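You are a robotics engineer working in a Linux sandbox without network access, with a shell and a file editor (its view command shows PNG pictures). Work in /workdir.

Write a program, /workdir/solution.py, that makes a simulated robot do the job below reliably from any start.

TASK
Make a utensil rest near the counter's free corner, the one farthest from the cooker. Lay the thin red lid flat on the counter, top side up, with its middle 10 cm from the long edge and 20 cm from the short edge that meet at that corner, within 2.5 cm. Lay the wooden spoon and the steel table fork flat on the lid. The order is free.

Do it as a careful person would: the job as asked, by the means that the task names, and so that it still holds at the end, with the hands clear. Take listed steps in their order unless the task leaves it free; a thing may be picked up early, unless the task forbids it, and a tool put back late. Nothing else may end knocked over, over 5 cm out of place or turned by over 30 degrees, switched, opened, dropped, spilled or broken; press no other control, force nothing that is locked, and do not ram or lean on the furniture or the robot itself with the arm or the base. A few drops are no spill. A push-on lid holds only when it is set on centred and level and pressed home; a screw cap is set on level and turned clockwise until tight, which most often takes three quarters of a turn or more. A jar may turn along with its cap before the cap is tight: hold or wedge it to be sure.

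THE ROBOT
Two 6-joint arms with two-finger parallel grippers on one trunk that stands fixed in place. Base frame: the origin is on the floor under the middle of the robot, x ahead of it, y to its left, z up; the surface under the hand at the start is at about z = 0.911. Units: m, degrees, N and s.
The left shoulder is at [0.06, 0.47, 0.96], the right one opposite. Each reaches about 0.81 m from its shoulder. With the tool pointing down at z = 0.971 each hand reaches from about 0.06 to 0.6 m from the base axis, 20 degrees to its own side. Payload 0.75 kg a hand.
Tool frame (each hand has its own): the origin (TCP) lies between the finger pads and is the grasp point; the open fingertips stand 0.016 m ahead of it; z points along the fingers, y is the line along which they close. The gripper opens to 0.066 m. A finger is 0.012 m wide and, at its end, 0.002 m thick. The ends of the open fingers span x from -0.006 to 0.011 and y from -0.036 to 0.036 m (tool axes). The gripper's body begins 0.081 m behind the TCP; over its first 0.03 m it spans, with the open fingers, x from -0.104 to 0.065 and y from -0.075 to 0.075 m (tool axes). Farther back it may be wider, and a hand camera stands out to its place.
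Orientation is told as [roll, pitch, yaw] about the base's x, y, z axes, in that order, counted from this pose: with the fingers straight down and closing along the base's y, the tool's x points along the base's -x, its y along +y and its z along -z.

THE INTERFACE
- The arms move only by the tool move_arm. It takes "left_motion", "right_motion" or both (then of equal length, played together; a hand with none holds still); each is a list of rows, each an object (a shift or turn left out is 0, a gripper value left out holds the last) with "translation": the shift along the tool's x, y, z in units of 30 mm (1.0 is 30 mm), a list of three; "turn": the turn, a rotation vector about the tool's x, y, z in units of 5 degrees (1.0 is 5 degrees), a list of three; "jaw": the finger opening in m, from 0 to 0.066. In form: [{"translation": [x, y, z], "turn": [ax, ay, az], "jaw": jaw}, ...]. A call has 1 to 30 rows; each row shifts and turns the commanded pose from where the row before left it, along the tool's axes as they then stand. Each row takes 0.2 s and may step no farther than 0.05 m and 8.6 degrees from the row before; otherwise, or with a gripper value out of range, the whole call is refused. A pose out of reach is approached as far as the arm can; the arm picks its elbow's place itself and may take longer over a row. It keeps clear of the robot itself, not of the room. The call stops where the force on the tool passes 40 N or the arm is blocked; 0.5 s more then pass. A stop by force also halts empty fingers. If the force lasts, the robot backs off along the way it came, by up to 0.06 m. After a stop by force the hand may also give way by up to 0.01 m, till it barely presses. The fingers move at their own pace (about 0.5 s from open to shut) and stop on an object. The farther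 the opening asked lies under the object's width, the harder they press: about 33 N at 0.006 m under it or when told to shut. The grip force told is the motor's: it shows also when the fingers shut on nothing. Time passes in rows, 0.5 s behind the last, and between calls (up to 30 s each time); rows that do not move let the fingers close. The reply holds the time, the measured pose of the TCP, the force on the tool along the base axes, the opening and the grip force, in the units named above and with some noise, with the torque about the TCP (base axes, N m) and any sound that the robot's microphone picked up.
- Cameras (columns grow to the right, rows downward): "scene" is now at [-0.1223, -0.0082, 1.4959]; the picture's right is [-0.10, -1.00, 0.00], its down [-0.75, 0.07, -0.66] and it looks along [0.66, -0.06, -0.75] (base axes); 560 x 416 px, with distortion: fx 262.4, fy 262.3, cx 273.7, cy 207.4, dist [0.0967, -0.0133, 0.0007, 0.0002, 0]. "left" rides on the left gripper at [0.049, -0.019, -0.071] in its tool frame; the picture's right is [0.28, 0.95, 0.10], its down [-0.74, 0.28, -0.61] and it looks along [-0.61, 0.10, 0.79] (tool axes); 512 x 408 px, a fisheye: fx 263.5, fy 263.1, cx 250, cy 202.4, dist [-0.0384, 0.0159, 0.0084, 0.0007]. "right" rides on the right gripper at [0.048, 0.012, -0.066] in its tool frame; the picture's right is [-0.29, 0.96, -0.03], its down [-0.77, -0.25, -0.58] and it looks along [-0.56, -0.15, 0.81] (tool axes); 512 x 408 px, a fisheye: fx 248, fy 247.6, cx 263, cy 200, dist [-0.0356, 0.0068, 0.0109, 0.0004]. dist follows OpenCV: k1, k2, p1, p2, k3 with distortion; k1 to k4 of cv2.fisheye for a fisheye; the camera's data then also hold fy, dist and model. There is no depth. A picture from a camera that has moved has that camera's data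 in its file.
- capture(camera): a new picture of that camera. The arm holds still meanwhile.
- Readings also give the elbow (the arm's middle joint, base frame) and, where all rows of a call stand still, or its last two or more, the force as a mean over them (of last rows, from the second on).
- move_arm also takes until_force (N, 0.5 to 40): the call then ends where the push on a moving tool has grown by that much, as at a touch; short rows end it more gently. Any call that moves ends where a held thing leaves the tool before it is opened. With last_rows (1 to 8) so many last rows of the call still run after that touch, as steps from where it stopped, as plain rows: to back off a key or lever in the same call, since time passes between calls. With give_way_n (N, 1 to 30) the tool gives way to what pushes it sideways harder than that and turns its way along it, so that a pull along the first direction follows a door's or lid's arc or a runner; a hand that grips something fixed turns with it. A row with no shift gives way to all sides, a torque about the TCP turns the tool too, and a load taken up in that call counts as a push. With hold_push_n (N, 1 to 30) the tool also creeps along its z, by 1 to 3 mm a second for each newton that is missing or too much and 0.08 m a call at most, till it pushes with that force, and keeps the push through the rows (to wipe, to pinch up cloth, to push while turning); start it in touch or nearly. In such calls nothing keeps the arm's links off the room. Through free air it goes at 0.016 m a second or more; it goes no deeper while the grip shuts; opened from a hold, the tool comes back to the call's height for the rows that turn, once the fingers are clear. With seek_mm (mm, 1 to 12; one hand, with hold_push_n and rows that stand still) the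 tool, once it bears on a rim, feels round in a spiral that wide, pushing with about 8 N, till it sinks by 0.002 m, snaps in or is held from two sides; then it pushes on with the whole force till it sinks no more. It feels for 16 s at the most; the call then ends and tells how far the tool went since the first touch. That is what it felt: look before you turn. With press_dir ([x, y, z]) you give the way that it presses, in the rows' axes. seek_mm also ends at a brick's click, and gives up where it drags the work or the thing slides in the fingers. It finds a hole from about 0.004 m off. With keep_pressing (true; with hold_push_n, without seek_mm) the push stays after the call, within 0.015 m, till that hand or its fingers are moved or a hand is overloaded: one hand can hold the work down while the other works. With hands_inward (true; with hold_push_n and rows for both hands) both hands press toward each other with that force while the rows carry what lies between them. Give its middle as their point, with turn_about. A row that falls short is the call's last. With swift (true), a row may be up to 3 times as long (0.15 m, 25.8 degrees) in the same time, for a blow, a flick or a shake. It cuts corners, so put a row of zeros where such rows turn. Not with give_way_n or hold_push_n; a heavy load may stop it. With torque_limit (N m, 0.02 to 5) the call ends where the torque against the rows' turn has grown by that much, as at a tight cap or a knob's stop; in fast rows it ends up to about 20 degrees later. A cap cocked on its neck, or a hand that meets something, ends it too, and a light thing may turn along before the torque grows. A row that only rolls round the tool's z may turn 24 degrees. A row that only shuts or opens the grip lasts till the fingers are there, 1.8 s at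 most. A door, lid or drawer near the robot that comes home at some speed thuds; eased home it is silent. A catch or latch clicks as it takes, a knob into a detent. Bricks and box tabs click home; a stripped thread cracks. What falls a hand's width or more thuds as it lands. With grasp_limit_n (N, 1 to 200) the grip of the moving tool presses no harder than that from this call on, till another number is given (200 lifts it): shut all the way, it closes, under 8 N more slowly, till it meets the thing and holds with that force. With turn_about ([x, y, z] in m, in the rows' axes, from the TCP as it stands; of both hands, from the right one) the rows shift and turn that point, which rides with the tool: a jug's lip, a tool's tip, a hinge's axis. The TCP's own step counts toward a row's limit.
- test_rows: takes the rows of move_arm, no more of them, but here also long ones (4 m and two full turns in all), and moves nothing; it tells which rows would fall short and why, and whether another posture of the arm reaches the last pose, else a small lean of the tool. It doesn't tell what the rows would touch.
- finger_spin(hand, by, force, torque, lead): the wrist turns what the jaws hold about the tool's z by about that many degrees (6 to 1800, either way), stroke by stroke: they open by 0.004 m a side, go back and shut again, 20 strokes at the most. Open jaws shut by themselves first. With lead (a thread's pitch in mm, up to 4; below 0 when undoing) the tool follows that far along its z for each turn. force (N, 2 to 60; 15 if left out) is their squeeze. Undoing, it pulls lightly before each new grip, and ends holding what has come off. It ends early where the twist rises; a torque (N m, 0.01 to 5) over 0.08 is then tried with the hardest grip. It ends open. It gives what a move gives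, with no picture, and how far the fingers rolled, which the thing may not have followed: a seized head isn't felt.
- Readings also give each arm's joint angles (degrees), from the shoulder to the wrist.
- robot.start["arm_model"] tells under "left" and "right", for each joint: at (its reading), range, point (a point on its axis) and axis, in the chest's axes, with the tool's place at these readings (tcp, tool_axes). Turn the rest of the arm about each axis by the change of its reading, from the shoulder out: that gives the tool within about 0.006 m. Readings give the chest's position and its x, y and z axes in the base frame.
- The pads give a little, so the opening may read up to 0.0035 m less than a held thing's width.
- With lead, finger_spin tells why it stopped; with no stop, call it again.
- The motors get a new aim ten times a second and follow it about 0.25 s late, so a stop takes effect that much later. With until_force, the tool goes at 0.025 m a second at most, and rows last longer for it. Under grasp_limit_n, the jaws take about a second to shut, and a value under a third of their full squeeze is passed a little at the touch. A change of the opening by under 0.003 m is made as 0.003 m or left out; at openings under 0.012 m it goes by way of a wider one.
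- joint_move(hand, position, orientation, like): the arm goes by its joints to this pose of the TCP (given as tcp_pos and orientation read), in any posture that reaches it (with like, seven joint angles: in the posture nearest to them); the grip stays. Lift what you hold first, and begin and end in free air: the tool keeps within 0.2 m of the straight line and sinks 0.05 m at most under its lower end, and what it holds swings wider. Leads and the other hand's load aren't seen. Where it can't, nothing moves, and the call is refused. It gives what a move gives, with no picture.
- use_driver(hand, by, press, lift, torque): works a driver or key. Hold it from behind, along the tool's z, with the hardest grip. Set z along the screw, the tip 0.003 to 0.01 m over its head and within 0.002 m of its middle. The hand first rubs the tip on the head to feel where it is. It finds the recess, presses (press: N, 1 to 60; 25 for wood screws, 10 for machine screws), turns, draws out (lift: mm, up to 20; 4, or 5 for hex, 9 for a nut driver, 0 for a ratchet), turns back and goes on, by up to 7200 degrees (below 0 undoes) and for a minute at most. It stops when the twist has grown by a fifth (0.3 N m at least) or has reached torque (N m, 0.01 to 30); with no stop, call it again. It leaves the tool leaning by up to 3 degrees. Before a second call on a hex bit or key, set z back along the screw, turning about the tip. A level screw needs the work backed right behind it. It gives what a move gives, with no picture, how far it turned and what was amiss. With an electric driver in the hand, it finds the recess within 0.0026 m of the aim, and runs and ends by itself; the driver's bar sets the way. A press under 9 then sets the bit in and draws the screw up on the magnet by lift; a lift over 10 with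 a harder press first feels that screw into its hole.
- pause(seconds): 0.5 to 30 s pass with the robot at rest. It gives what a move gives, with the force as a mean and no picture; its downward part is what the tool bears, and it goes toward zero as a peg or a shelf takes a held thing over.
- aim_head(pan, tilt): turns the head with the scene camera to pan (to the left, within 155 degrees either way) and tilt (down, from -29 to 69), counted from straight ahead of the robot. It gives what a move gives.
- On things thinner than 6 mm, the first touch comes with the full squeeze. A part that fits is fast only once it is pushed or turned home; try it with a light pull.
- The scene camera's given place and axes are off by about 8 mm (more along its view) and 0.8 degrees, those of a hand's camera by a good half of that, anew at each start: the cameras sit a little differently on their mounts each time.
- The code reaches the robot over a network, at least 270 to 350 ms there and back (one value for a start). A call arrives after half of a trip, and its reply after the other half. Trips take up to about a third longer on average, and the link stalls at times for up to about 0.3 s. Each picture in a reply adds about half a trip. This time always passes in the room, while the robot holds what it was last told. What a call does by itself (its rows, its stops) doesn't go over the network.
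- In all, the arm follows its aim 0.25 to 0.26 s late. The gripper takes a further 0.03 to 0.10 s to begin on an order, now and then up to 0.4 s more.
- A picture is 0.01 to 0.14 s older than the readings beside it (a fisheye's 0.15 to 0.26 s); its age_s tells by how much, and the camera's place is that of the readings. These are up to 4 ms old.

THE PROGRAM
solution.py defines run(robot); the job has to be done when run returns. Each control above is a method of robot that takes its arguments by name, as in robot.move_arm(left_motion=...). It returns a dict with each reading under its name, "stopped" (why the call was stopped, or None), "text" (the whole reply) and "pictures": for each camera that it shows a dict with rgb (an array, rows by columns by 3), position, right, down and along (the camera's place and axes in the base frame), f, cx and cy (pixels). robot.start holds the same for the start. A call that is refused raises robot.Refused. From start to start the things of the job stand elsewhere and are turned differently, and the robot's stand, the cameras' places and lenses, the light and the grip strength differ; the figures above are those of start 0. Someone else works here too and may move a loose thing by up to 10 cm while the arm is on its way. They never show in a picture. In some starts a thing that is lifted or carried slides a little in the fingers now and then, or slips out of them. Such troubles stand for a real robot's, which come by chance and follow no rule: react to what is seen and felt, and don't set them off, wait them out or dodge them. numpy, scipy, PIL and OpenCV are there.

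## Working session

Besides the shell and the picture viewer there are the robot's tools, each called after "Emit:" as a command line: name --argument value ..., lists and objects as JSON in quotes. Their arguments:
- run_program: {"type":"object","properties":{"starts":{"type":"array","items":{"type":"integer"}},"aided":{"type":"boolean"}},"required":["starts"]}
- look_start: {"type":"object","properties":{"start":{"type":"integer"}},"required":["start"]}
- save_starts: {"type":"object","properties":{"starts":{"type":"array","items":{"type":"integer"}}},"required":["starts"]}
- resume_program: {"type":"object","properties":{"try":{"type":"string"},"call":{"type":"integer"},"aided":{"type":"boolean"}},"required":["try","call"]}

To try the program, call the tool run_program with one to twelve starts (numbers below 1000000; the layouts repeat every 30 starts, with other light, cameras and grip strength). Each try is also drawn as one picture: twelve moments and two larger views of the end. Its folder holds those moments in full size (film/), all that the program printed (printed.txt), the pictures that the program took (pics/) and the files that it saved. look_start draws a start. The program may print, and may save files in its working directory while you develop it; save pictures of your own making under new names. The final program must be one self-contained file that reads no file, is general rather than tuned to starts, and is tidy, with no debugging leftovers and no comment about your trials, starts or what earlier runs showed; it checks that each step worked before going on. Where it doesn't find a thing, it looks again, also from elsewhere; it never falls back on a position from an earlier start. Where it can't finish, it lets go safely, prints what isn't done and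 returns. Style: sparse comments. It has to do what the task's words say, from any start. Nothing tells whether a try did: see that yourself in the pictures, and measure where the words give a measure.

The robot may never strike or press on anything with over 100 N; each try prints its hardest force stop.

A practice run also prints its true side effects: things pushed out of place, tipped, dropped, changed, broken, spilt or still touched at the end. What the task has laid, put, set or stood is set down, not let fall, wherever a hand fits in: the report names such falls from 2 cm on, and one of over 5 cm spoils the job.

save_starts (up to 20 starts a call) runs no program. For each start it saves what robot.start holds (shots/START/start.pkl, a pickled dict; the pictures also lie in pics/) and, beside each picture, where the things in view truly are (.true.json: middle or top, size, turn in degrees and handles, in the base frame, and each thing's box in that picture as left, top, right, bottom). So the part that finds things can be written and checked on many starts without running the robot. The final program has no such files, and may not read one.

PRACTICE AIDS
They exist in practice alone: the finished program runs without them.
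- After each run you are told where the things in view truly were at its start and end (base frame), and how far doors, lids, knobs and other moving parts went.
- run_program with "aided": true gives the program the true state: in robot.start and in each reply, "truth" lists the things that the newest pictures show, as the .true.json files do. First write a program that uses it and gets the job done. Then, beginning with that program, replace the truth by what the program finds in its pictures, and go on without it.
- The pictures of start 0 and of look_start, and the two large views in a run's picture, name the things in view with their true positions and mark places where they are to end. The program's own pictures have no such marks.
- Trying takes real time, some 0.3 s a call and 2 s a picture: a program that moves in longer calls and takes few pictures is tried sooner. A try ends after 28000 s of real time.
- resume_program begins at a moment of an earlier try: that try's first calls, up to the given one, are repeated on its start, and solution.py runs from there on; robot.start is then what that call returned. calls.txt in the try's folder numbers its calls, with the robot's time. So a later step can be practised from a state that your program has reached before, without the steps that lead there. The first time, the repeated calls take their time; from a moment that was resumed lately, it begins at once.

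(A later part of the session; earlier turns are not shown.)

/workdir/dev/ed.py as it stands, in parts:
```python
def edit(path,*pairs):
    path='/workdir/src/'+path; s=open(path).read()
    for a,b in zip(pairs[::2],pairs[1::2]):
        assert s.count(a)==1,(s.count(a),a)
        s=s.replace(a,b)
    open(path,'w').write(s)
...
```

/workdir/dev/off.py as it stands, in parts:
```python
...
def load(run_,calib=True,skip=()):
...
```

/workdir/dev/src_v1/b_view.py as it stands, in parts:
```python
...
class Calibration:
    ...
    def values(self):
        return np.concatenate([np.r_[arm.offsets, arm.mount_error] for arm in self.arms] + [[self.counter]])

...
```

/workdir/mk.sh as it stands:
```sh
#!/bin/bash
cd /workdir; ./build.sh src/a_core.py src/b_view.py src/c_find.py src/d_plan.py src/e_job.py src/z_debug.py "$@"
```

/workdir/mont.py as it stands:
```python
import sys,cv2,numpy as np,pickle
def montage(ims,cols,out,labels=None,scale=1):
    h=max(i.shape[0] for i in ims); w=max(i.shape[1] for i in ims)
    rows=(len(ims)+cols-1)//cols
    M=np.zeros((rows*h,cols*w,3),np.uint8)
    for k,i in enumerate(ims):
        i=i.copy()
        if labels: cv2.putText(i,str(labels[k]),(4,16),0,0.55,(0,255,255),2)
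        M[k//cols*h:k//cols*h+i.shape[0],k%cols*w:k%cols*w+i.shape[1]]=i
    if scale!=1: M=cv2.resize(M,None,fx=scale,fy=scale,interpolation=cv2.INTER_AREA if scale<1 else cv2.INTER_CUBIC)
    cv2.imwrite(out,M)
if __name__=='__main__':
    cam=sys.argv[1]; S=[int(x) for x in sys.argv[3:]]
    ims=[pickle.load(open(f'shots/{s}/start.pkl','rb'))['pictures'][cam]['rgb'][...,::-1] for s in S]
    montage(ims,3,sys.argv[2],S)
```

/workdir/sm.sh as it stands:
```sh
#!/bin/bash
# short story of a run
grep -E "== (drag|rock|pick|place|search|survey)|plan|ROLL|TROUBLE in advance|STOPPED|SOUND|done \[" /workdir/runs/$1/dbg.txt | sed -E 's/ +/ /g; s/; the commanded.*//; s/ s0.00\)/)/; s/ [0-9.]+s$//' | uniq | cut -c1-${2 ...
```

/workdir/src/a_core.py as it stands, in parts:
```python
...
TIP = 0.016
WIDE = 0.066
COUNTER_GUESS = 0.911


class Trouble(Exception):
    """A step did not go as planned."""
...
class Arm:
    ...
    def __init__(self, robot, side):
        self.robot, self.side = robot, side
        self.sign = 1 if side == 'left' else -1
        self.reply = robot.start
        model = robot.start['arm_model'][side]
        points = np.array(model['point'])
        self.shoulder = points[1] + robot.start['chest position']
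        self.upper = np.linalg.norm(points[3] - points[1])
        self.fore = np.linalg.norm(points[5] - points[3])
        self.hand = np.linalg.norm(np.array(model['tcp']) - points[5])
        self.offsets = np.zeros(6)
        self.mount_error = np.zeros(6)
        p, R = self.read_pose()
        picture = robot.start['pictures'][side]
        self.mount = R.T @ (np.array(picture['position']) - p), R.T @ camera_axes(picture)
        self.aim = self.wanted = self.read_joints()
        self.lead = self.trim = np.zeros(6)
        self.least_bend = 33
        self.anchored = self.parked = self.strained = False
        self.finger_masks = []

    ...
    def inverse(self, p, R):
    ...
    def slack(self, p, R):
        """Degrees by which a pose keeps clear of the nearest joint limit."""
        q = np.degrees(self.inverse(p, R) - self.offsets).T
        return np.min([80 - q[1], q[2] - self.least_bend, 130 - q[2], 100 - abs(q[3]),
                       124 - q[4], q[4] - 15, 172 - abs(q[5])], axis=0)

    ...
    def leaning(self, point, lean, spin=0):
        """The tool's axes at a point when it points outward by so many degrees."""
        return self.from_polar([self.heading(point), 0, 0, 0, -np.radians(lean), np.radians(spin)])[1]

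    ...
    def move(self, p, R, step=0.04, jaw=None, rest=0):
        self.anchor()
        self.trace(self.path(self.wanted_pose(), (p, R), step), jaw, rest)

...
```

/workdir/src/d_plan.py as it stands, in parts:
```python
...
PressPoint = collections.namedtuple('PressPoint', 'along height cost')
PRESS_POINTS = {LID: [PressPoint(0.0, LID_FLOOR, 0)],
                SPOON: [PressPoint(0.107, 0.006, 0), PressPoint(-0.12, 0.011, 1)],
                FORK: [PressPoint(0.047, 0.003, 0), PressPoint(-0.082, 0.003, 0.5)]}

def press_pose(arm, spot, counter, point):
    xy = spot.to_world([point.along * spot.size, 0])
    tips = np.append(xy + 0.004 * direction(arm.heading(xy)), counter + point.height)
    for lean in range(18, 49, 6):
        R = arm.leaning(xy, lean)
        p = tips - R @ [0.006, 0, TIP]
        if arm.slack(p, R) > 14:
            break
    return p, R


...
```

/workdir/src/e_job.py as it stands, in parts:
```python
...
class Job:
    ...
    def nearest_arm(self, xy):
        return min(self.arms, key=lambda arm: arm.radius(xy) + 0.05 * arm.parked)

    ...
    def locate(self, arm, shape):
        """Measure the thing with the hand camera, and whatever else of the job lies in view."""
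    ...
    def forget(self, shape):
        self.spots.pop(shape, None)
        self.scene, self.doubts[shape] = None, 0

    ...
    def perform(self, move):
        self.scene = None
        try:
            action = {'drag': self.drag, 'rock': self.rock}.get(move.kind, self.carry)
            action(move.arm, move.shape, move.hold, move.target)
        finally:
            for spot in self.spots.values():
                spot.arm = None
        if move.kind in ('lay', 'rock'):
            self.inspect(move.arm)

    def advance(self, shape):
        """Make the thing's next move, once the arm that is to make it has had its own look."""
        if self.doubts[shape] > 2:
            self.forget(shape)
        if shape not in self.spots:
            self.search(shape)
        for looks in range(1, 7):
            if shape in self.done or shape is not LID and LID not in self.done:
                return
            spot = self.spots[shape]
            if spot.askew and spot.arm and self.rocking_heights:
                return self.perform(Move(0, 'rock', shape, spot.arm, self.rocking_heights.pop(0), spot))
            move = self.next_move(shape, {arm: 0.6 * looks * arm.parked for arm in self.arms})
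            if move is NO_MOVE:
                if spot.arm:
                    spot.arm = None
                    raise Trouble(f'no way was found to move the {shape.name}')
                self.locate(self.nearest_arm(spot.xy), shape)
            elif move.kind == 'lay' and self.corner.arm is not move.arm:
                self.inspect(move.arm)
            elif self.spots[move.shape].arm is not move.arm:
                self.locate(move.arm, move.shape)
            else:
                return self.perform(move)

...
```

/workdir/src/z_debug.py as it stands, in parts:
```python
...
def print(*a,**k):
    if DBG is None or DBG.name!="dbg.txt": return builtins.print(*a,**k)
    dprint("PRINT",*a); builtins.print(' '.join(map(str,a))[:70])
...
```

```bash
cd /workdir && cat > /tmp/t.py <<'EOF'
exec(open('/workdir/dev/off.py').read())
arms,cal,V=load('029_start129',False); a=arms[0]; print(a.upper,a.fore,a.hand,a.shoulder)
print(a.robot.start['arm_model']['left']['range'])
for lb in (35,30,25,20,10):
  out=[]
  for lean in (42,48,54,58):
    best=0
    for r in np.arange(0.6,0.85,0.002):
        xy=a.shoulder[:2]+[r,0]; R=a.leaning(xy,lean); p=np.append(xy,0.914)-R@[0.006,0,TIP]; q=np.degrees(a.inverse(p,R))
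        if q[2]>lb: best=(round(r,3),q[[1,2,4]].round().tolist())
    out.append(best)
  print(lb,out)
EOF
python3 /tmp/t.py | sed 's/np.float64//g'; for r in 029_start1{28,35,41,48,24,29,37,40}; do echo $r; ./sm.sh $r | grep -v "plan\|done\|search\|survey\|place" | tr '\n' ';' | sed 's/ err[^;]*tilt/ tilt/g; s/ z [^;]*//g; s/== //g'; echo; done; grep -h STOPPED runs/02*/dbg.txt | grep -v "held thing" | cut -c1-150 | head
```

```text
0.30590495255879724 0.2999572469536284 0.19972165631197836 [0.0598 0.47   0.96  ]
[[-175.0, 175.0], [-104.0, 70.0], [0.0, 0.0], [2.0, 178.0], [-175.0, 175.0], [-105.0, 126.0], [-175.0, 175.0]]
35 [((0.704), [60.0, 36.0, 42.0]), ((0.724), [62.0, 36.0, 34.0]), ((0.742), [64.0, 35.0, 27.0]), ((0.752), [65.0, 36.0, 21.0])]
30 [((0.712), [63.0, 31.0, 44.0]), ((0.732), [65.0, 30.0, 37.0]), ((0.748), [66.0, 31.0, 29.0]), ((0.76), [68.0, 30.0, 24.0])]
25 [((0.718), [65.0, 26.0, 46.0]), ((0.738), [67.0, 26.0, 39.0]), ((0.756), [69.0, 25.0, 32.0]), ((0.766), [70.0, 26.0, 26.0])]
20 [((0.724), [68.0, 21.0, 49.0]), ((0.744), [70.0, 20.0, 42.0]), ((0.76), [71.0, 22.0, 33.0]), ((0.77), [72.0, 22.0, 28.0])]
10 [((0.73), [72.0, 13.0, 53.0]), ((0.75), [74.0, 12.0, 46.0]), ((0.768), [76.0, 11.0, 39.0]), ((0.778), [77.0, 12.0, 33.0])]
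029_start128
[35] pick right lid ;[57] pick left lid ;[73] pick left fork ; TROUBLE in advance the fork has moved;[81] drag left fork ;[90] pick left fork ;[110] drag right spoon ;[119] drag right spoon ;[128] drag right spoon ;[137] drag right spoon ;[149] pick left spoon ; [166] ROLL -4.3 tilt 1;
029_start135
[37] drag left fork ;[46] drag left spoon ;[58] pick right lid ;[78] pick left lid ;[95] pick left fork ;[103] STOPPED stopped in row 6 (left hand): the held thing left the tool; TROUBLE in advance the left arm stopped: stopped in row 6 (left hand): the held thing left the tool;[108] pick left fork ;[130] pick right spoon ;[151] pick left spoon ; [168] ROLL -13.5 tilt 14;[168] rock left spoon ; [178] ROLL 3.6 tilt 1;
029_start141
[38] pick right lid ;[61] pick left fork ;[78] drag left spoon ;[87] drag left spoon ;[96] pick left spoon ; [113] ROLL 2.4 tilt 1;
029_start148
[40] drag left spoon ;[52] pick left spoon ;[76] pick right lid ;[97] pick left lid ;[118] drag right fork ;[130] pick left fork ;[146] pick left spoon ; [163] ROLL -2.7 tilt 1;
029_start124
[21] pick left lid ;[39] drag left fork ;[48] pick left fork ;[75] drag right spoon ;[84] pick right spoon ;[101] pick left spoon ; [119] ROLL -14.3 tilt 14;[119] rock left spoon ; [129] ROLL 1.9 tilt 1;
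029_start129
[28] pick right lid ;[48] pick left lid ;[64] drag left fork ; TROUBLE in advance the fork has moved; TROUBLE in advance no way was found to move the fork; TROUBLE in advance no way was found to move the fork; TROUBLE in advance no way was found to move the fork; TROUBLE in advance no way was found to move the fork; TROUBLE in advance no way was found to move the fork; TROUBLE in advance no way was found to move the fork; TROUBLE in advance no way was found to move the fork; TROUBLE in advance no way was found to move the fork; TROUBLE in advance no way was found to move the fork; TROUBLE in advance no way was found to move the fork; TROUBLE in advance no way was found to move the fork;[91] drag left spoon ;[100] pick left spoon ; [117] ROLL -3.3 tilt 1;
029_start137
[21] pick left lid ;[38] drag left fork ;[47] pick left fork ;[64] pick left spoon ; [81] ROLL -17.7 tilt 14;[81] rock left spoon ; [91] ROLL -1.8 tilt 1;
029_start140
[21] pick left lid ;[38] drag left fork ;[47] pick left fork ;[65] pick left spoon ; [83] ROLL -3.7 tilt 1;
```

```bash
cd /workdir && python3 dev/tr.py 029_start128 108 150 | grep spoon; ./sm.sh 029_start128 | tail -18; cat > /tmp/e7.py <<'EOF'
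exec(open('/workdir/dev/ed.py').read())
edit('a_core.py',"COUNTER_GUESS = 0.911\n","COUNTER_GUESS = 0.911\nLEAST_BEND = 33\n","self.least_bend = 33","self.least_bend = LEAST_BEND")
edit('d_plan.py',"range(18, 49, 6)","range(18, 55, 6)","        if arm.slack(p, R) > 14:","        if arm.slack(p, R) > (14 if lean < 48 else 3):",
"PressPoint(-0.082, 0.003, 0.5)]","PressPoint(-0.082, 0.003, 0.5), PressPoint(-0.094, 0.003, 3)]",
"PressPoint(-0.12, 0.011, 1)]","PressPoint(-0.12, 0.011, 1), PressPoint(-0.14, 0.011, 3)]")
edit('e_job.py','''                if spot.arm:
                    spot.arm = None
                    raise Trouble(f'no way was found to move the {shape.name}')
                self.locate(self.nearest_arm(spot.xy), shape)
''','''                arm = self.nearest_arm(spot.xy)
                if not spot.arm:
                    self.locate(arm, shape)
                elif arm.least_bend > 20:
                    arm.least_bend -= 6
                else:
                    self.forget(shape)
                    raise Trouble(f'no way was found to move the {shape.name}')
''',
'''            for spot in self.spots.values():
                spot.arm = None
''','''            move.arm.least_bend = max(move.arm.least_bend, LEAST_BEND)
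            for spot in self.spots.values():
                spot.arm = None
''')
EOF
python3 /tmp/e7.py; ./mk.sh
```

```text
108 move_arm wooden spoon [0.613, -0.124, 0.912] -52.0 0 [0.904, 0.92]
115 move_arm wooden spoon [0.613, -0.123, 0.912] -52.0 7 [0.902, 0.923]
116 move_arm wooden spoon [0.613, -0.123, 0.912] -53.0 0 [0.904, 0.92]
124 move_arm wooden spoon [0.614, -0.122, 0.912] -53.0 8 [0.901, 0.924]
125 move_arm wooden spoon [0.612, -0.124, 0.912] -54.0 0 [0.904, 0.92]
133 move_arm wooden spoon [0.613, -0.123, 0.912] -54.0 9 [0.901, 0.924]
134 move_arm wooden spoon [0.614, -0.122, 0.912] -54.0 0 [0.904, 0.92]
142 move_arm wooden spoon [0.614, -0.123, 0.914] -53.0 2 [0.902, 0.926]
143 move_arm wooden spoon [0.559, -0.054, 0.914] -51.0 2 [0.902, 0.927]
144 joint_move wooden spoon [0.558, -0.053, 0.912] -53.0 0 [0.904, 0.92]
 plan spoon [] 1 drag spoon:r 9.7 [-120] -> (0.534,-0.193,-51° l0.0)
 plan spoon [] 2 drag spoon:r 9.7 [-120] -> (0.534,-0.193,-51° l0.0)
[119] == drag right spoon 
 plan spoon [] 1 drag spoon:r 6.1 [107] -> (0.501,-0.189,-51° l0.0)
 plan spoon [] 1 drag spoon:r 10.7 [-120] -> (0.532,-0.194,-52° l0.0)
 plan spoon [] 2 drag spoon:r 10.7 [-120] -> (0.532,-0.194,-52° l0.0)
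[128] == drag right spoon 
 plan spoon [] 1 drag spoon:r 6.1 [107] -> (0.501,-0.190,-52° l0.0)
 plan spoon [] 1 drag spoon:r 9.5 [107] -> (0.567,-0.041,-52° l0.0)
 plan spoon [] 2 drag spoon:r 9.5 [107] -> (0.567,-0.041,-52° l0.0)
[137] == drag right spoon 
 plan spoon [] 1 drag spoon:l 8.0 [-120] -> (0.592,0.087,-52° l0.0)
 plan spoon [] 2 drag spoon:l 8.0 [-120] -> (0.592,0.087,-52° l0.0)
 plan spoon [] 1 lay spoon:l 4.3 [-64 30°] -> (0.429,0.103,-86° l0.0275)
[149] == pick left spoon 
[156] == place left spoon 
 [166] ROLL -4.3 err [-8. 4.] 1° tilt 1 z [0.93, 0.947]
 done ['fork', 'lid', 'spoon'] lid at [0.1975 0.099 ] fork [18. 17.] 177° spoon [ 35. -19.] -180°
1538 solution.py
```

Emit:
run_program --starts '[129,126,127,132,145,147]' --aided true

```text
start 129: the program ran to its end; ended at 343 s after 131 calls; force stops 0; side effects: none; picture: runs/030_start129/film.png
truly, at the start (base frame, m): lid middle [0.434, -0.25, 0.93], turned -69.0 degrees; laminate counter top [0.718, -0.359, 0.911], turned -90.0 degrees; wooden spoon middle [0.564, -0.016, 0.919], turned -92.0 degrees; fork middle [0.726, 0.194, 0.923], turned 28.0 degrees
truly, at the end (base frame, m): lid middle [0.431, 0.239, 0.93], turned -92.0 degrees; laminate counter top [0.718, -0.359, 0.911], turned -90.0 degrees; wooden spoon middle [0.45, 0.275, 0.945], turned -93.0 degrees; fork middle [0.409, 0.214, 0.947], turned 87.0 degrees
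truly, parts that move: pepper mill head turns from 0 (shut) to 360 (open) degrees: 0 at the start, 0 to 0 on the way, 0 at the end
The spoon and the fork lie on the lid near the corner.
calls 132 t 342

start 126: the program ran to its end; ended at 297 s after 111 calls; force stops 0; side effects: none; picture: runs/030_start126/film.png
truly, at the start (base frame, m): lid middle [0.448, -0.097, 0.93], turned -121.0 degrees; laminate counter top [0.745, -0.365, 0.912], turned -84.0 degrees; wooden spoon middle [0.596, 0.103, 0.919], turned 99.0 degrees; fork middle [0.672, 0.269, 0.922], turned -73.0 degrees; salt shaker middle [0.651, -0.417, 0.955], turned -57.0 degrees
truly, at the end (base frame, m): lid middle [0.385, 0.192, 0.93], turned -83.0 degrees; laminate counter top [0.745, -0.365, 0.912], turned -84.0 degrees; wooden spoon middle [0.409, 0.153, 0.945], turned 95.0 degrees; fork middle [0.364, 0.223, 0.946], turned -84.0 degrees
truly, parts that move: pepper mill head turns from 0 (shut) to 360 (open) degrees: 0 at the start, 0 to 0 on the way, 0 at the end; citrus press lever turns from 143 (shut) to 0 (open) degrees: -0 at the start, -0 to -0 on the way, -0 at the end
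The spoon and the fork lie on the lid near the corner.
calls 112 t 297

start 127: the program ran to its end; ended at 369 s after 141 calls; force stops 0; side effects: none; picture: runs/030_start127/film.png
truly, at the start (base frame, m): lid middle [0.454, -0.137, 0.922], turned -141.0 degrees; laminate counter top [0.697, -0.417, 0.904], turned -88.0 degrees; wooden spoon middle [0.53, 0.03, 0.912], turned -180.0 degrees; fork middle [0.602, 0.233, 0.914], turned -101.0 degrees
truly, at the end (base frame, m): lid middle [0.384, 0.172, 0.922], turned -89.0 degrees; laminate counter top [0.697, -0.417, 0.904], turned -88.0 degrees; wooden spoon middle [0.406, 0.133, 0.937], turned 91.0 degrees; fork middle [0.367, 0.194, 0.938], turned -88.0 degrees
truly, parts that move: pepper mill head turns from 0 (shut) to 360 (open) degrees: 0 at the start, 0 to 0 on the way, 0 at the end
The spoon and the fork lie on the lid near the corner.
calls 142 t 368

start 132: the program ran to its end; ended at 214 s after 84 calls; force stops 0; side effects: none; picture: runs/030_start132/film.png
truly, at the start (base frame, m): lid middle [0.348, -0.108, 0.93], turned -90.0 degrees; wooden spoon middle [0.57, 0.012, 0.92], turned -13.0 degrees; fork middle [0.602, 0.308, 0.923], turned 138.0 degrees; pepper mill head middle [0.499, -0.435, 1.055], turned to 0.0 degrees (shut 0.0, open 360.0)
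truly, at the end (base frame, m): lid middle [0.414, 0.193, 0.93], turned -94.0 degrees; laminate counter top [0.663, -0.423, 0.912], turned -94.0 degrees; wooden spoon middle [0.435, 0.227, 0.946], turned -93.0 degrees; fork middle [0.394, 0.175, 0.947], turned 87.0 degrees
truly, parts that move: pepper mill head turns from 0 (shut) to 360 (open) degrees: 0 at the start, 0 to 0 on the way, 0 at the end; citrus press lever turns from 143 (shut) to 0 (open) degrees: -0 at the start, -0 to -0 on the way, -0 at the end
The spoon and the fork lie on the lid near the corner.
calls 85 t 214

start 145: the program ran to its end; ended at 300 s after 117 calls; force stops 0; side effects: none; picture: runs/030_start145/film.png
truly, at the start (base frame, m): lid middle [0.404, 0.057, 0.934], turned -100.0 degrees; laminate counter top [0.668, -0.224, 0.916], turned -95.0 degrees; wooden spoon middle [0.579, 0.199, 0.923], turned -106.0 degrees; fork middle [0.729, 0.442, 0.926], turned -43.0 degrees; salt shaker middle [0.557, -0.388, 0.96], turned -135.0 degrees; pepper mill head middle [0.588, -0.295, 1.059], turned to 0.0 degrees (shut 0.0, open 360.0); pepper mill middle [0.588, -0.295, 0.975], turned -116.0 degrees
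truly, at the end (base frame, m): lid middle [0.434, 0.399, 0.934], turned -91.0 degrees; laminate counter top [0.668, -0.224, 0.916], turned -95.0 degrees; wooden spoon middle [0.454, 0.433, 0.949], turned -91.0 degrees; fork middle [0.419, 0.424, 0.95], turned -95.0 degrees
truly, parts that move: pepper mill head turns from 0 (shut) to 360 (open) degrees: 0 at the start, 0 to 0 on the way, 0 at the end; citrus press lever turns from 143 (shut) to 0 (open) degrees: -0 at the start, -0 to -0 on the way, -0 at the end
The spoon and the fork lie on the lid near the corner.
calls 118 t 300

start 147: the program ran to its end; ended at 287 s after 114 calls; force stops 0; side effects: none; picture: runs/030_start147/film.png
truly, at the start (base frame, m): lid middle [0.331, -0.036, 0.93], turned -109.0 degrees; laminate counter top [0.627, -0.365, 0.912], turned -96.0 degrees; wooden spoon middle [0.484, 0.091, 0.92], turned -14.0 degrees; fork middle [0.688, 0.318, 0.922], turned 70.0 degrees; pepper mill head middle [0.499, -0.388, 1.055], turned to 0.0 degrees (shut 0.0, open 360.0); pepper mill middle [0.499, -0.388, 0.971], turned -119.0 degrees; salt shaker middle [0.502, -0.488, 0.956], turned -70.0 degrees
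truly, at the end (base frame, m): lid middle [0.403, 0.265, 0.93], turned -92.0 degrees; laminate counter top [0.627, -0.365, 0.912], turned -96.0 degrees; wooden spoon middle [0.421, 0.302, 0.945], turned -92.0 degrees; fork middle [0.381, 0.24, 0.946], turned 86.0 degrees
truly, parts that move: pepper mill head turns from 0 (shut) to 360 (open) degrees: 0 at the start, 0 to 0 on the way, 0 at the end
the fork has moved
the left arm stopped: stopped in row 6 (left hand): the held thing lef
The spoon and the fork lie on the lid near the corner.
calls 115 t 287
```

```bash
cd /workdir && wc -l src/*.py && cat src/a_core.py src/b_view.py
```

```text
  285 src/a_core.py
  209 src/b_view.py
  261 src/c_find.py
  218 src/d_plan.py
  468 src/e_job.py
   97 src/z_debug.py
 1538 total
"""Lay the red lid near the counter's free corner, then the wooden spoon and the fork on it."""
import collections
import functools
import itertools

import cv2
import numpy as np
from scipy import ndimage as ndi
from scipy.spatial.transform import Rotation

UP = np.array([0.0, 0.0, 1.0])
DOWNWARD = np.diag([-1.0, 1.0, -1.0])
TIP = 0.016
WIDE = 0.066
COUNTER_GUESS = 0.911
LEAST_BEND = 33


class Trouble(Exception):
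    """A step did not go as planned."""


# ---------------------------------------------------------------- geometry

def turn(vector):
    return Rotation.from_rotvec(vector).as_matrix()


def rotation_vector(R):
    return Rotation.from_matrix(R).as_rotvec()


def rotation(axis, angle):
    i, j = (axis + 1) % 3, (axis + 2) % 3
    R = np.zeros(np.shape(angle) + (3, 3))
    R[..., axis, axis] = 1
    R[..., i, i] = R[..., j, j] = np.cos(angle)
    R[..., j, i], R[..., i, j] = np.sin(angle), -np.sin(angle)
    return R


rot_x, rot_y, rot_z = (functools.partial(rotation, axis) for axis in range(3))


def wrap(a, period=2 * np.pi):
    return (a + period / 2) % period - period / 2


def direction(a):
    return np.array([np.cos(a), np.sin(a)])


def camera_axes(picture):
    u, _, vt = np.linalg.svd(np.array([picture['right'], picture['down'], picture['along']], float).T)
    return u @ vt


# ---------------------------------------------------------------- arms

class Arm:
    """One arm. Poses are true ones: the joint readings plus their calibrated offsets."""

    def __init__(self, robot, side):
        self.robot, self.side = robot, side
        self.sign = 1 if side == 'left' else -1
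        self.reply = robot.start
        model = robot.start['arm_model'][side]
        points = np.array(model['point'])
        self.shoulder = points[1] + robot.start['chest position']
        self.upper = np.linalg.norm(points[3] - points[1])
        self.fore = np.linalg.norm(points[5] - points[3])
        self.hand = np.linalg.norm(np.array(model['tcp']) - points[5])
        self.offsets = np.zeros(6)
        self.mount_error = np.zeros(6)
        p, R = self.read_pose()
        picture = robot.start['pictures'][side]
        self.mount = R.T @ (np.array(picture['position']) - p), R.T @ camera_axes(picture)
        self.aim = self.wanted = self.read_joints()
        self.lead = self.trim = np.zeros(6)
        self.least_bend = LEAST_BEND
        self.anchored = self.parked = self.strained = False
        self.finger_masks = []

    def forward(self, q):
        heading, a1, a2 = rot_z(q[0]), q[1], q[1] + q[2]
        reach = self.upper * np.sin(a1) + self.fore * np.sin(a2)
        rise = self.upper * np.cos(a1) + self.fore * np.cos(a2)
        R = heading @ rot_y(a2) @ rot_z(q[3]) @ rot_y(q[4]) @ rot_z(q[5])
        return self.shoulder + heading @ [reach, 0.0, rise] + self.hand * R[:, 2], R

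    def inverse(self, p, R):
        x, y, z = np.moveaxis(p - self.hand * R[..., 2] - self.shoulder, -1, 0)
        span = np.clip(np.sqrt(x * x + y * y + z * z), 0.1, self.upper + self.fore - 1e-6)
        line = np.arctan2(np.hypot(x, y), z)
        a1 = line - np.arccos((self.upper ** 2 + span ** 2 - self.fore ** 2) / (2 * self.upper * span))
        a2 = line + np.arccos((self.fore ** 2 + span ** 2 - self.upper ** 2) / (2 * self.fore * span))
        heading = np.arctan2(y, x)
        M = rot_y(-a2) @ rot_z(-heading) @ R
        return np.stack([heading, a1, a2 - a1, np.arctan2(M[..., 1, 2], M[..., 0, 2]),
                         np.arccos(np.clip(M[..., 2, 2], -1, 1)), np.arctan2(M[..., 2, 1], -M[..., 2, 0])], -1)

    def slack(self, p, R):
        """Degrees by which a pose keeps clear of the nearest joint limit."""
        q = np.degrees(self.inverse(p, R) - self.offsets).T
        return np.min([80 - q[1], q[2] - self.least_bend, 130 - q[2], 100 - abs(q[3]),
                       124 - q[4], q[4] - 15, 172 - abs(q[5])], axis=0)

    def read_pose(self):
        angles = self.reply[self.side + '_orientation']
        R = Rotation.from_euler('xyz', angles, degrees=True).as_matrix() @ DOWNWARD
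        return np.array(self.reply[self.side + '_tcp_pos']), R

    def read_joints(self):
        return self.inverse(*self.read_pose())

    def pose(self):
        return self.forward(self.read_joints() + self.offsets)

    def wanted_pose(self):
        return self.forward(self.wanted + self.offsets)

    def gap(self):
        return self.reply[self.side + '_finger_gap']

    def holding(self):
        return 0.002 < self.gap() < 0.02 and self.reply[self.side + '_gripper_force'] > 5

    def to_polar(self, p, R):
        """Heading, radius and height about the shoulder, then the tool's lean (two) and spin."""
        heading = self.heading(p)
        local = rot_z(-heading) @ R
        axis = np.cross(-UP, local[:, 2])
        size = np.linalg.norm(axis)
        lean = axis / max(size, 1e-9) * np.arctan2(size, -local[2, 2])
        rest = turn(-lean) @ local @ DOWNWARD
        return np.array([heading, self.radius(p), p[2], lean[0], lean[1], np.arctan2(rest[1, 0], rest[0, 0])])

    def from_polar(self, c):
        p = np.append(self.shoulder[:2] + c[1] * direction(c[0]), c[2])
        return p, rot_z(c[0]) @ turn([c[3], c[4], 0.0]) @ rot_z(c[5]) @ DOWNWARD

    def heading(self, point):
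        return np.arctan2(point[1] - self.shoulder[1], point[0] - self.shoulder[0])

    def radius(self, point):
        return np.linalg.norm(point[..., :2] - self.shoulder[:2], axis=-1)

    def leaning(self, point, lean, spin=0):
        """The tool's axes at a point when it points outward by so many degrees."""
        return self.from_polar([self.heading(point), 0, 0, 0, -np.radians(lean), np.radians(spin)])[1]

    def accept(self, reply):
        self.reply = reply
        if reply['stopped'] or 'out of reach' in reply['text']:
            self.aim = self.wanted = self.read_joints()
            self.anchored, self.strained = False, 'force' in (reply['stopped'] or '')
            raise Trouble(f"the {self.side} arm stopped: {reply['stopped'] or 'out of reach'}")

    def send(self, rows, **options):
        for first in range(0, len(rows), 30):
            self.accept(self.robot.move_arm(**{self.side + '_motion': rows[first:first + 30]}, **options))

    def anchor(self):
        """Rows count from the commanded pose, so set that outright whenever it is in doubt."""
        if self.strained:
            self.fold()
        if not self.anchored:
            self.trim = np.zeros(6)
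            p, R = self.forward(self.command())
            angles = Rotation.from_matrix(R @ DOWNWARD).as_euler('xyz', degrees=True)
            try:
                reply = self.robot.joint_move(hand=self.side, position=p.tolist(), orientation=angles.tolist(),
                                              like=self.reply[self.side + '_joint angles'])
            except self.robot.Refused:
                self.follow([self.command()])
            else:
                self.aim, self.anchored = self.command(), True
                self.accept(reply)

    def fold(self):
        """Stretched out, the friction of shoulder and elbow together reads as a hard push: move them by turns."""
        self.strained = False
        if np.degrees(self.wanted[2]) < 45:
            self.least_bend = max(self.least_bend, np.degrees(self.wanted[2]) + 2)
        while np.degrees(self.wanted[2]) < 45:
            for step, lead in (([0, -2, 0, 0, 2, 0], -1.0), ([0, 0, 3.8, 0, -3.8, 0], 1.0)):
                self.wanted, self.lead, self.anchored = self.wanted + np.radians(step), np.full(6, lead), False
                self.anchor()

    def follow(self, joints, jaw=None, rest=0):
        """Command a list of joint vectors, one or more rows each."""
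        rows, (p, R) = [], self.forward(self.aim)
        for q in joints:
            p1, R1 = self.forward(q)
            spin = rotation_vector(R.T @ R1)
            parts = int(max(np.linalg.norm(p1 - p) / 0.048, np.degrees(np.linalg.norm(spin)) / 8.3)) + 1
            for k in range(parts):
                shift = (R @ turn(spin * k / parts)).T @ (p1 - p) / parts
                rows.append({'translation': (shift / 0.03).tolist(), 'turn': (np.degrees(spin) / parts / 5).tolist()})
            p, R = p1, R1
        if jaw is not None:
            rows[0]['jaw'] = jaw
        self.aim, self.parked = joints[-1], False
        self.send(rows + [{}] * rest)

    def path(self, start, end, step=0.04):
        """Poses from start to end, round the shoulder, eased in and out."""
        a, b = self.to_polar(*start), self.to_polar(*end)
        d = b - a
        length = np.linalg.norm([d[0] * max(a[1], b[1]), d[1], d[2]])
        angle = np.degrees(np.linalg.norm([d[0] + d[5], d[3], d[4]]))
        count = int(max(length / step, angle / 8)) + 3
        speed = np.minimum(np.minimum(np.arange(count), np.arange(count)[::-1]) + 1, 3)
        return [self.from_polar(a + d * t) for t in np.cumsum(speed) / speed.sum()]

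    def command(self):
        """The aim that brings the joints to where they are wanted, against friction and sag."""
        load = np.sin(self.wanted[1])
        sag = np.radians([0, 0.83 + 1.07 * load, 0.38, 0, 0, 0])
        friction = np.radians([0.12, 0.75 + 0.6 * load, 0.38, 0, 0.2, 0.15])
        return self.wanted - sag + self.lead * friction + self.trim

    def want(self, p, R):
        """The aim for a pose, which is drawn in where it would stretch the arm too far."""
        x, y, z = p - self.hand * R[:, 2] - self.shoulder
        span = abs(self.upper + self.fore * np.exp(1j * (np.radians(self.least_bend) + self.offsets[2])))
        p = p - np.array([x, y, 0]) * max(1 - np.sqrt((span ** 2 - z ** 2) / (x * x + y * y)), 0)
        step = self.inverse(p, R) - self.offsets - self.wanted
        self.wanted = self.wanted + step
        self.lead = np.clip(self.lead + step / np.radians(0.12), -1, 1)
        return self.command()

    def trace(self, poses, jaw=None, rest=0):
        self.follow([self.want(*pose) for pose in poses], jaw, rest)

    def move(self, p, R, step=0.04, jaw=None, rest=0):
        self.anchor()
        self.trace(self.path(self.wanted_pose(), (p, R), step), jaw, rest)

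    def settle(self, within=(0.002, 0.002, 0.005), tries=3):
        """Make up for the joints' lag until the tool is where it is wanted."""
        for _ in range(tries):
            if np.linalg.norm((self.pose()[0] - self.wanted_pose()[0]) / within) < 1:
                break
            self.trim = self.trim + self.wanted - self.read_joints()
            self.follow([(self.aim + self.command()) / 2, self.command()])

    def grip(self, *openings):
        self.send([row for jaw in openings for row in ({'jaw': min(jaw, WIDE)}, {}, {}, {})])

    def press(self, rows, force=4, shift=(0.0, 0.0), **grip):
        """Bear lightly on what is under the tool for some rows, and shift or grip meanwhile."""
        p, R = self.forward(self.aim)
        row = dict(grip, translation=(R[:2].T @ shift / rows / 0.03).tolist())
        self.send([row] * rows, hold_push_n=force, press_dir=(R.T @ -UP).tolist())
        p = np.append(p[:2] + shift, self.read_pose()[0][2] - 0.008)
        self.aim, self.wanted, self.anchored = self.inverse(p, R), self.read_joints(), False

    def lift(self, height):
        p, R = self.wanted_pose()
        self.want(p + height * UP, R)
        self.anchored = False
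        self.anchor()

    def viewpoints(self, target, axis, distance, slant):
        """Poses from which the hand camera sees the target past the fingers, at a slant across the axis, best first."""
        options, sight = [], np.array([-np.tan(max(slant, 0.25)), -16 * slant * self.mount[0][1], 1])
        for lean, spin in itertools.product(range(0, 61, 10), range(-160, 161, 20)):
            R = self.leaning(target, lean, spin)
            ray = R @ sight / np.linalg.norm(sight)
            p = target - distance * ray - R @ self.mount[0]
            if ray[2] < -0.45 and self.slack(p, R) > 6:
                along, across = np.arctan(ray @ rot_z(axis)[:, :2] / -ray[2])
                askew = wrap(np.arctan2(R[1, 1], R[0, 1]) - axis, np.pi)
                options.append((5 * along ** 2 + 5 * (abs(across) - slant) ** 2 + 2 * askew ** 2 + (spin / 150) ** 2,
                                p, R))
        return [option[1:] for option in sorted(options, key=lambda option: option[0])]

    def park(self):
        if not self.parked:
            self.anchor()
            heading, radius, z, _, _, spin = self.to_polar(*self.wanted_pose())
            self.move(*self.from_polar([heading, min(radius, 0.4), max(z, 1.12), 0, 0, spin]), jaw=WIDE)
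            self.move(*self.from_polar([1.6 * self.sign, 0.38, 1.14, 0, 0, 0]))
            self.parked = True


# ---------------------------------------------------------------- pictures

class Grid:
    """A level raster; rows run along the base's x, columns along its y."""

    def __init__(self, low, high, cell):
        self.cell = cell
        self.low = np.round(np.asarray(low[:2]) / cell) * cell
        self.shape = tuple(np.round((np.asarray(high[:2]) - self.low) / cell).astype(int))

    @classmethod
    def around(cls, centre, half, cell):
        return cls(np.asarray(centre[:2]) - half, np.asarray(centre[:2]) + half, cell)

    def xy(self, index):
        return self.low + np.asarray(index) * self.cell

    def index(self, xy):
        return (np.asarray(xy)[..., :2] - self.low) / self.cell

    def points(self, z):
        xy = self.xy(np.moveaxis(np.indices(self.shape), 0, -1))
        return np.dstack([xy, np.full(self.shape, z)])


class View:
    """A picture with its lens and its camera's pose."""

    def __init__(self, picture, arm=None):
        self.lens, self.arm = picture, arm
        self.rgb = picture['rgb'].astype(np.float32)
        self.given = np.array(picture['position'], float), camera_axes(picture)
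        if arm:
            R = self.given[1] @ arm.mount[1].T
            self.joints = arm.inverse(self.given[0] - R @ arm.mount[0], R)

    def pose(self):
        arm = self.arm
        if not arm:
            return self.given
        p, R = arm.forward(self.joints + arm.offsets)
        return p + R @ (arm.mount[0] + arm.mount_error[:3]), R @ turn(arm.mount_error[3:]) @ arm.mount[1]

    def project(self, points, widest=1.15):
        position, R = self.pose()
        x, y, z = np.moveaxis(((points - position) @ R).astype(np.float32), -1, 0)
        k = self.lens['dist']
        r = np.hypot(x, y) + 1e-9
        angle = np.arctan2(r, z)
        if self.lens['model'] == 'fisheye':
            t = angle ** 2
            scale = angle * (1 + t * (k[0] + t * (k[1] + t * (k[2] + t * k[3])))) / r
            u, v = x * scale, y * scale
        else:
            x, y = x / np.maximum(z, 1e-3), y / np.maximum(z, 1e-3)
            t = np.minimum(x * x + y * y, 4)
            scale = 1 + t * (k[0] + t * (k[1] + t * k[4]))
            u = x * scale + 2 * k[2] * x * y + k[3] * (t + 2 * x * x)
            v = y * scale + 2 * k[3] * x * y + k[2] * (t + 2 * y * y)
        u = np.where(angle < widest, u * self.lens['f'] + self.lens['cx'], -99)
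        return u.astype(np.float32), (v * self.lens['fy'] + self.lens['cy']).astype(np.float32)

    def flatten(self, image, grid, z):
        """The image as it lies on the level plane at height z."""
        return cv2.remap(image, *self.project(grid.points(z)), cv2.INTER_LINEAR)


def blur(image, sigma):
    return cv2.GaussianBlur(image, (0, 0), sigma)


def masked_blur(image, mask, sigma):
    mask = mask.astype(np.float32)
    if image.ndim == 3:
        return blur(image * mask[..., None], sigma) / (blur(mask, sigma)[..., None] + 1e-6)
    return blur(image * mask, sigma) / (blur(mask, sigma) + 1e-6)


# ---------------------------------------------------------------- calibration

class Calibration:
    """Finds the joint offsets, the hand cameras' seats and the counter's height.

    They are the values with which the laminate's pattern lines up between hand pictures
    and with which fingertips that touch the counter lie in its plane.
    """
    CELL, PATCH = 0.0015, 16
    SPREAD = np.r_[np.radians([1.0, 1.5, 2.0, 3.0, 2.5, 2.0]), [0.005] * 3, np.radians([0.4] * 3)]

    def __init__(self, arms):
        self.arms = arms
        self.counter = COUNTER_GUESS
        self.views, self.pairs, self.touches = [], [], []

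    def texture(self, view, grid):
        flat = view.flatten(view.rgb, grid, self.counter)
        grey = flat.mean(2)
        tint = flat / (grey[..., None] + 1)
        near = np.linalg.norm(grid.points(0)[..., :2] - view.pose()[0][:2], axis=2) < 0.36
        bright = near & (grey > 0.45 * np.percentile(grey, 95)) & (grey > 40)
        if bright.sum() < 500:
            return np.zeros(grid.shape, np.float32), np.zeros(grid.shape, bool)
        bare = near & (np.abs(tint - np.median(tint[bright], axis=0)).max(2) < 0.06)
        bare = ndi.binary_erosion(bare & (grey > 0.6 * np.median(grey[bright])), iterations=4)
        log = np.log(grey + 1)
        detail = masked_blur(log, bare, 1.2) - masked_blur(log, bare, 5)
        return np.clip(detail * bare, -0.025, 0.025), bare

    def match(self, first, second, grid, textures, search):
        """Rays of the two views, in their cameras' axes, that show the same spots."""
        (a, seen_a), (b, seen_b) = textures
        r, size = self.PATCH, 2 * self.PATCH + 1
        shared = cv2.blur((seen_a & seen_b).astype(np.float32), (size, size)) > 0.9
        found = []
        for i, j in itertools.product(*(range(r + search, n - r - search, 16) for n in grid.shape)):
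            patch = a[i - r:i + r + 1, j - r:j + r + 1]
            if not shared[i, j] or (np.abs(patch) > 0.024).mean() > 0.03 or patch.std() < 5e-4:
                continue
            area = b[i - r - search:i + r + search + 1, j - r - search:j + r + search + 1]
            score = cv2.matchTemplate(area, patch, cv2.TM_CCOEFF_NORMED)
            k, m = np.unravel_index(score.argmax(), score.shape)
            if score[k, m] > 0.5 and 0 < min(k, m) and max(k, m) < 2 * search:
                found.append([(i, j), (i + k - search + peak_offset(score[k - 1:k + 2, m]),
                                       j + m - search + peak_offset(score[k, m - 1:m + 2]))])
        if len(found) < 6:
            return None
        spots = grid.xy(np.array(found))
        rays = []
        for n, view in enumerate((first, second)):
            position, R = view.pose()
            rays.append((np.c_[spots[:, n], np.full(len(spots), self.counter)] - position) @ R)
        return first, second, rays

    def values(self):
        return np.concatenate([np.r_[arm.offsets, arm.mount_error] for arm in self.arms] + [[self.counter]])

    def assign(self, x):
        for n, arm in enumerate(self.arms):
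            arm.offsets, arm.mount_error = x[12 * n:12 * n + 6], x[12 * n + 6:12 * n + 12]
        self.counter = x[-1]

    def misfits(self, x):
        """Gaps in mm between matched spots, and between touching fingertips and the counter."""
        self.assign(x)
        poses = {view: view.pose() for view in self.views}
        gaps = [np.zeros((0, 2))]
        for first, second, rays in self.pairs:
            spots, heights = [], []
            for view, ray in zip((first, second), rays):
                position, R = poses[view]
                d = ray @ R.T
                heights.append(position[2] - self.counter)
                spots.append(position[:2] - d[:, :2] * heights[-1] / d[:, 2:])
            gaps.append((spots[0] - spots[1]) * 0.22 / np.mean(heights))
        for arm, joints, gap in self.touches:
            gaps.append([[lowest_tip(*arm.forward(joints + arm.offsets), gap) - self.counter, 0.0]])
        return 1000 * np.concatenate(gaps)

    def solve(self, tolerances):
        x = self.values()
        centre = np.append(np.zeros(len(x) - 1), COUNTER_GUESS)
        spread = np.append(np.tile(self.SPREAD, len(self.arms)), 0.008)
        share = np.concatenate([np.full(len(rays[0]), min(0.3, 12 / len(rays[0]))) for _, _, rays in self.pairs]
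                               + [np.ones(len(self.touches))])
        for tolerance in tolerances:
            gaps = self.misfits(x)
            slopes = np.stack([(self.misfits(x + 1e-5 * e) - gaps).ravel() / 1e-5 for e in np.eye(len(x))], 1)
            weight = np.repeat(share / (1 + (gaps ** 2).sum(1) / tolerance ** 2), 2)
            x = x - np.linalg.solve(slopes.T @ (slopes * weight[:, None]) + np.diag(spread ** -2),
                                    slopes.T @ (weight * gaps.ravel()) + (x - centre) / spread ** 2)
        self.assign(x)

    def add_view(self, view):
        def apart(other):
            return np.linalg.norm(other.pose()[0] - view.pose()[0])

        own = sorted((v for v in self.views if v.arm is view.arm), key=apart)
        others = sorted((v for v in self.views if v.arm is not view.arm), key=apart)
        partners = [v for v in own[:3] + others[:2] if apart(v) < 0.45]
        self.views.append(view)
        grid = Grid.around(view.pose()[0], 0.38, self.CELL)
        earlier = self.pairs
        rounds = [(34, (20, 12, 7, 4, 2)), (12, (4, 2, 1.5))] if len(own) < 3 else []
        for search, tolerances in (rounds + [(7, (3, 1.5))] if partners else []):
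            mine = self.texture(view, grid)
            pairs = [self.match(view, v, grid, (mine, self.texture(v, grid)), search) for v in partners]
            self.pairs = earlier + [pair for pair in pairs if pair]
            self.solve(tolerances)

    def support(self, arm):
        """How many pairs of this arm's views line up well."""
        good = np.linalg.norm(self.misfits(self.values()), axis=1) < 2
        ends = np.cumsum([len(rays[0]) for _, _, rays in self.pairs]).astype(int)
        return sum(first.arm is arm and second.arm is arm and part.sum() >= 8 and part.mean() > 0.5
                   for (first, second, _), part in zip(self.pairs, np.split(good, ends)))

    def add_touch(self, arm):
        self.touches.append((arm, arm.read_joints(), arm.gap()))
        self.solve((6, 4))


def peak_offset(three):
    return (three[0] - three[2]) / (2 * (three[0] - 2 * three[1] + three[2]) - 1e-9)


def lowest_tip(p, R, gap):
    return p[2] + TIP * R[2, 2] - abs(R[2, 1]) * (gap / 2 + 0.002) + min(-0.006 * R[2, 0], 0.006 * R[2, 0])
```

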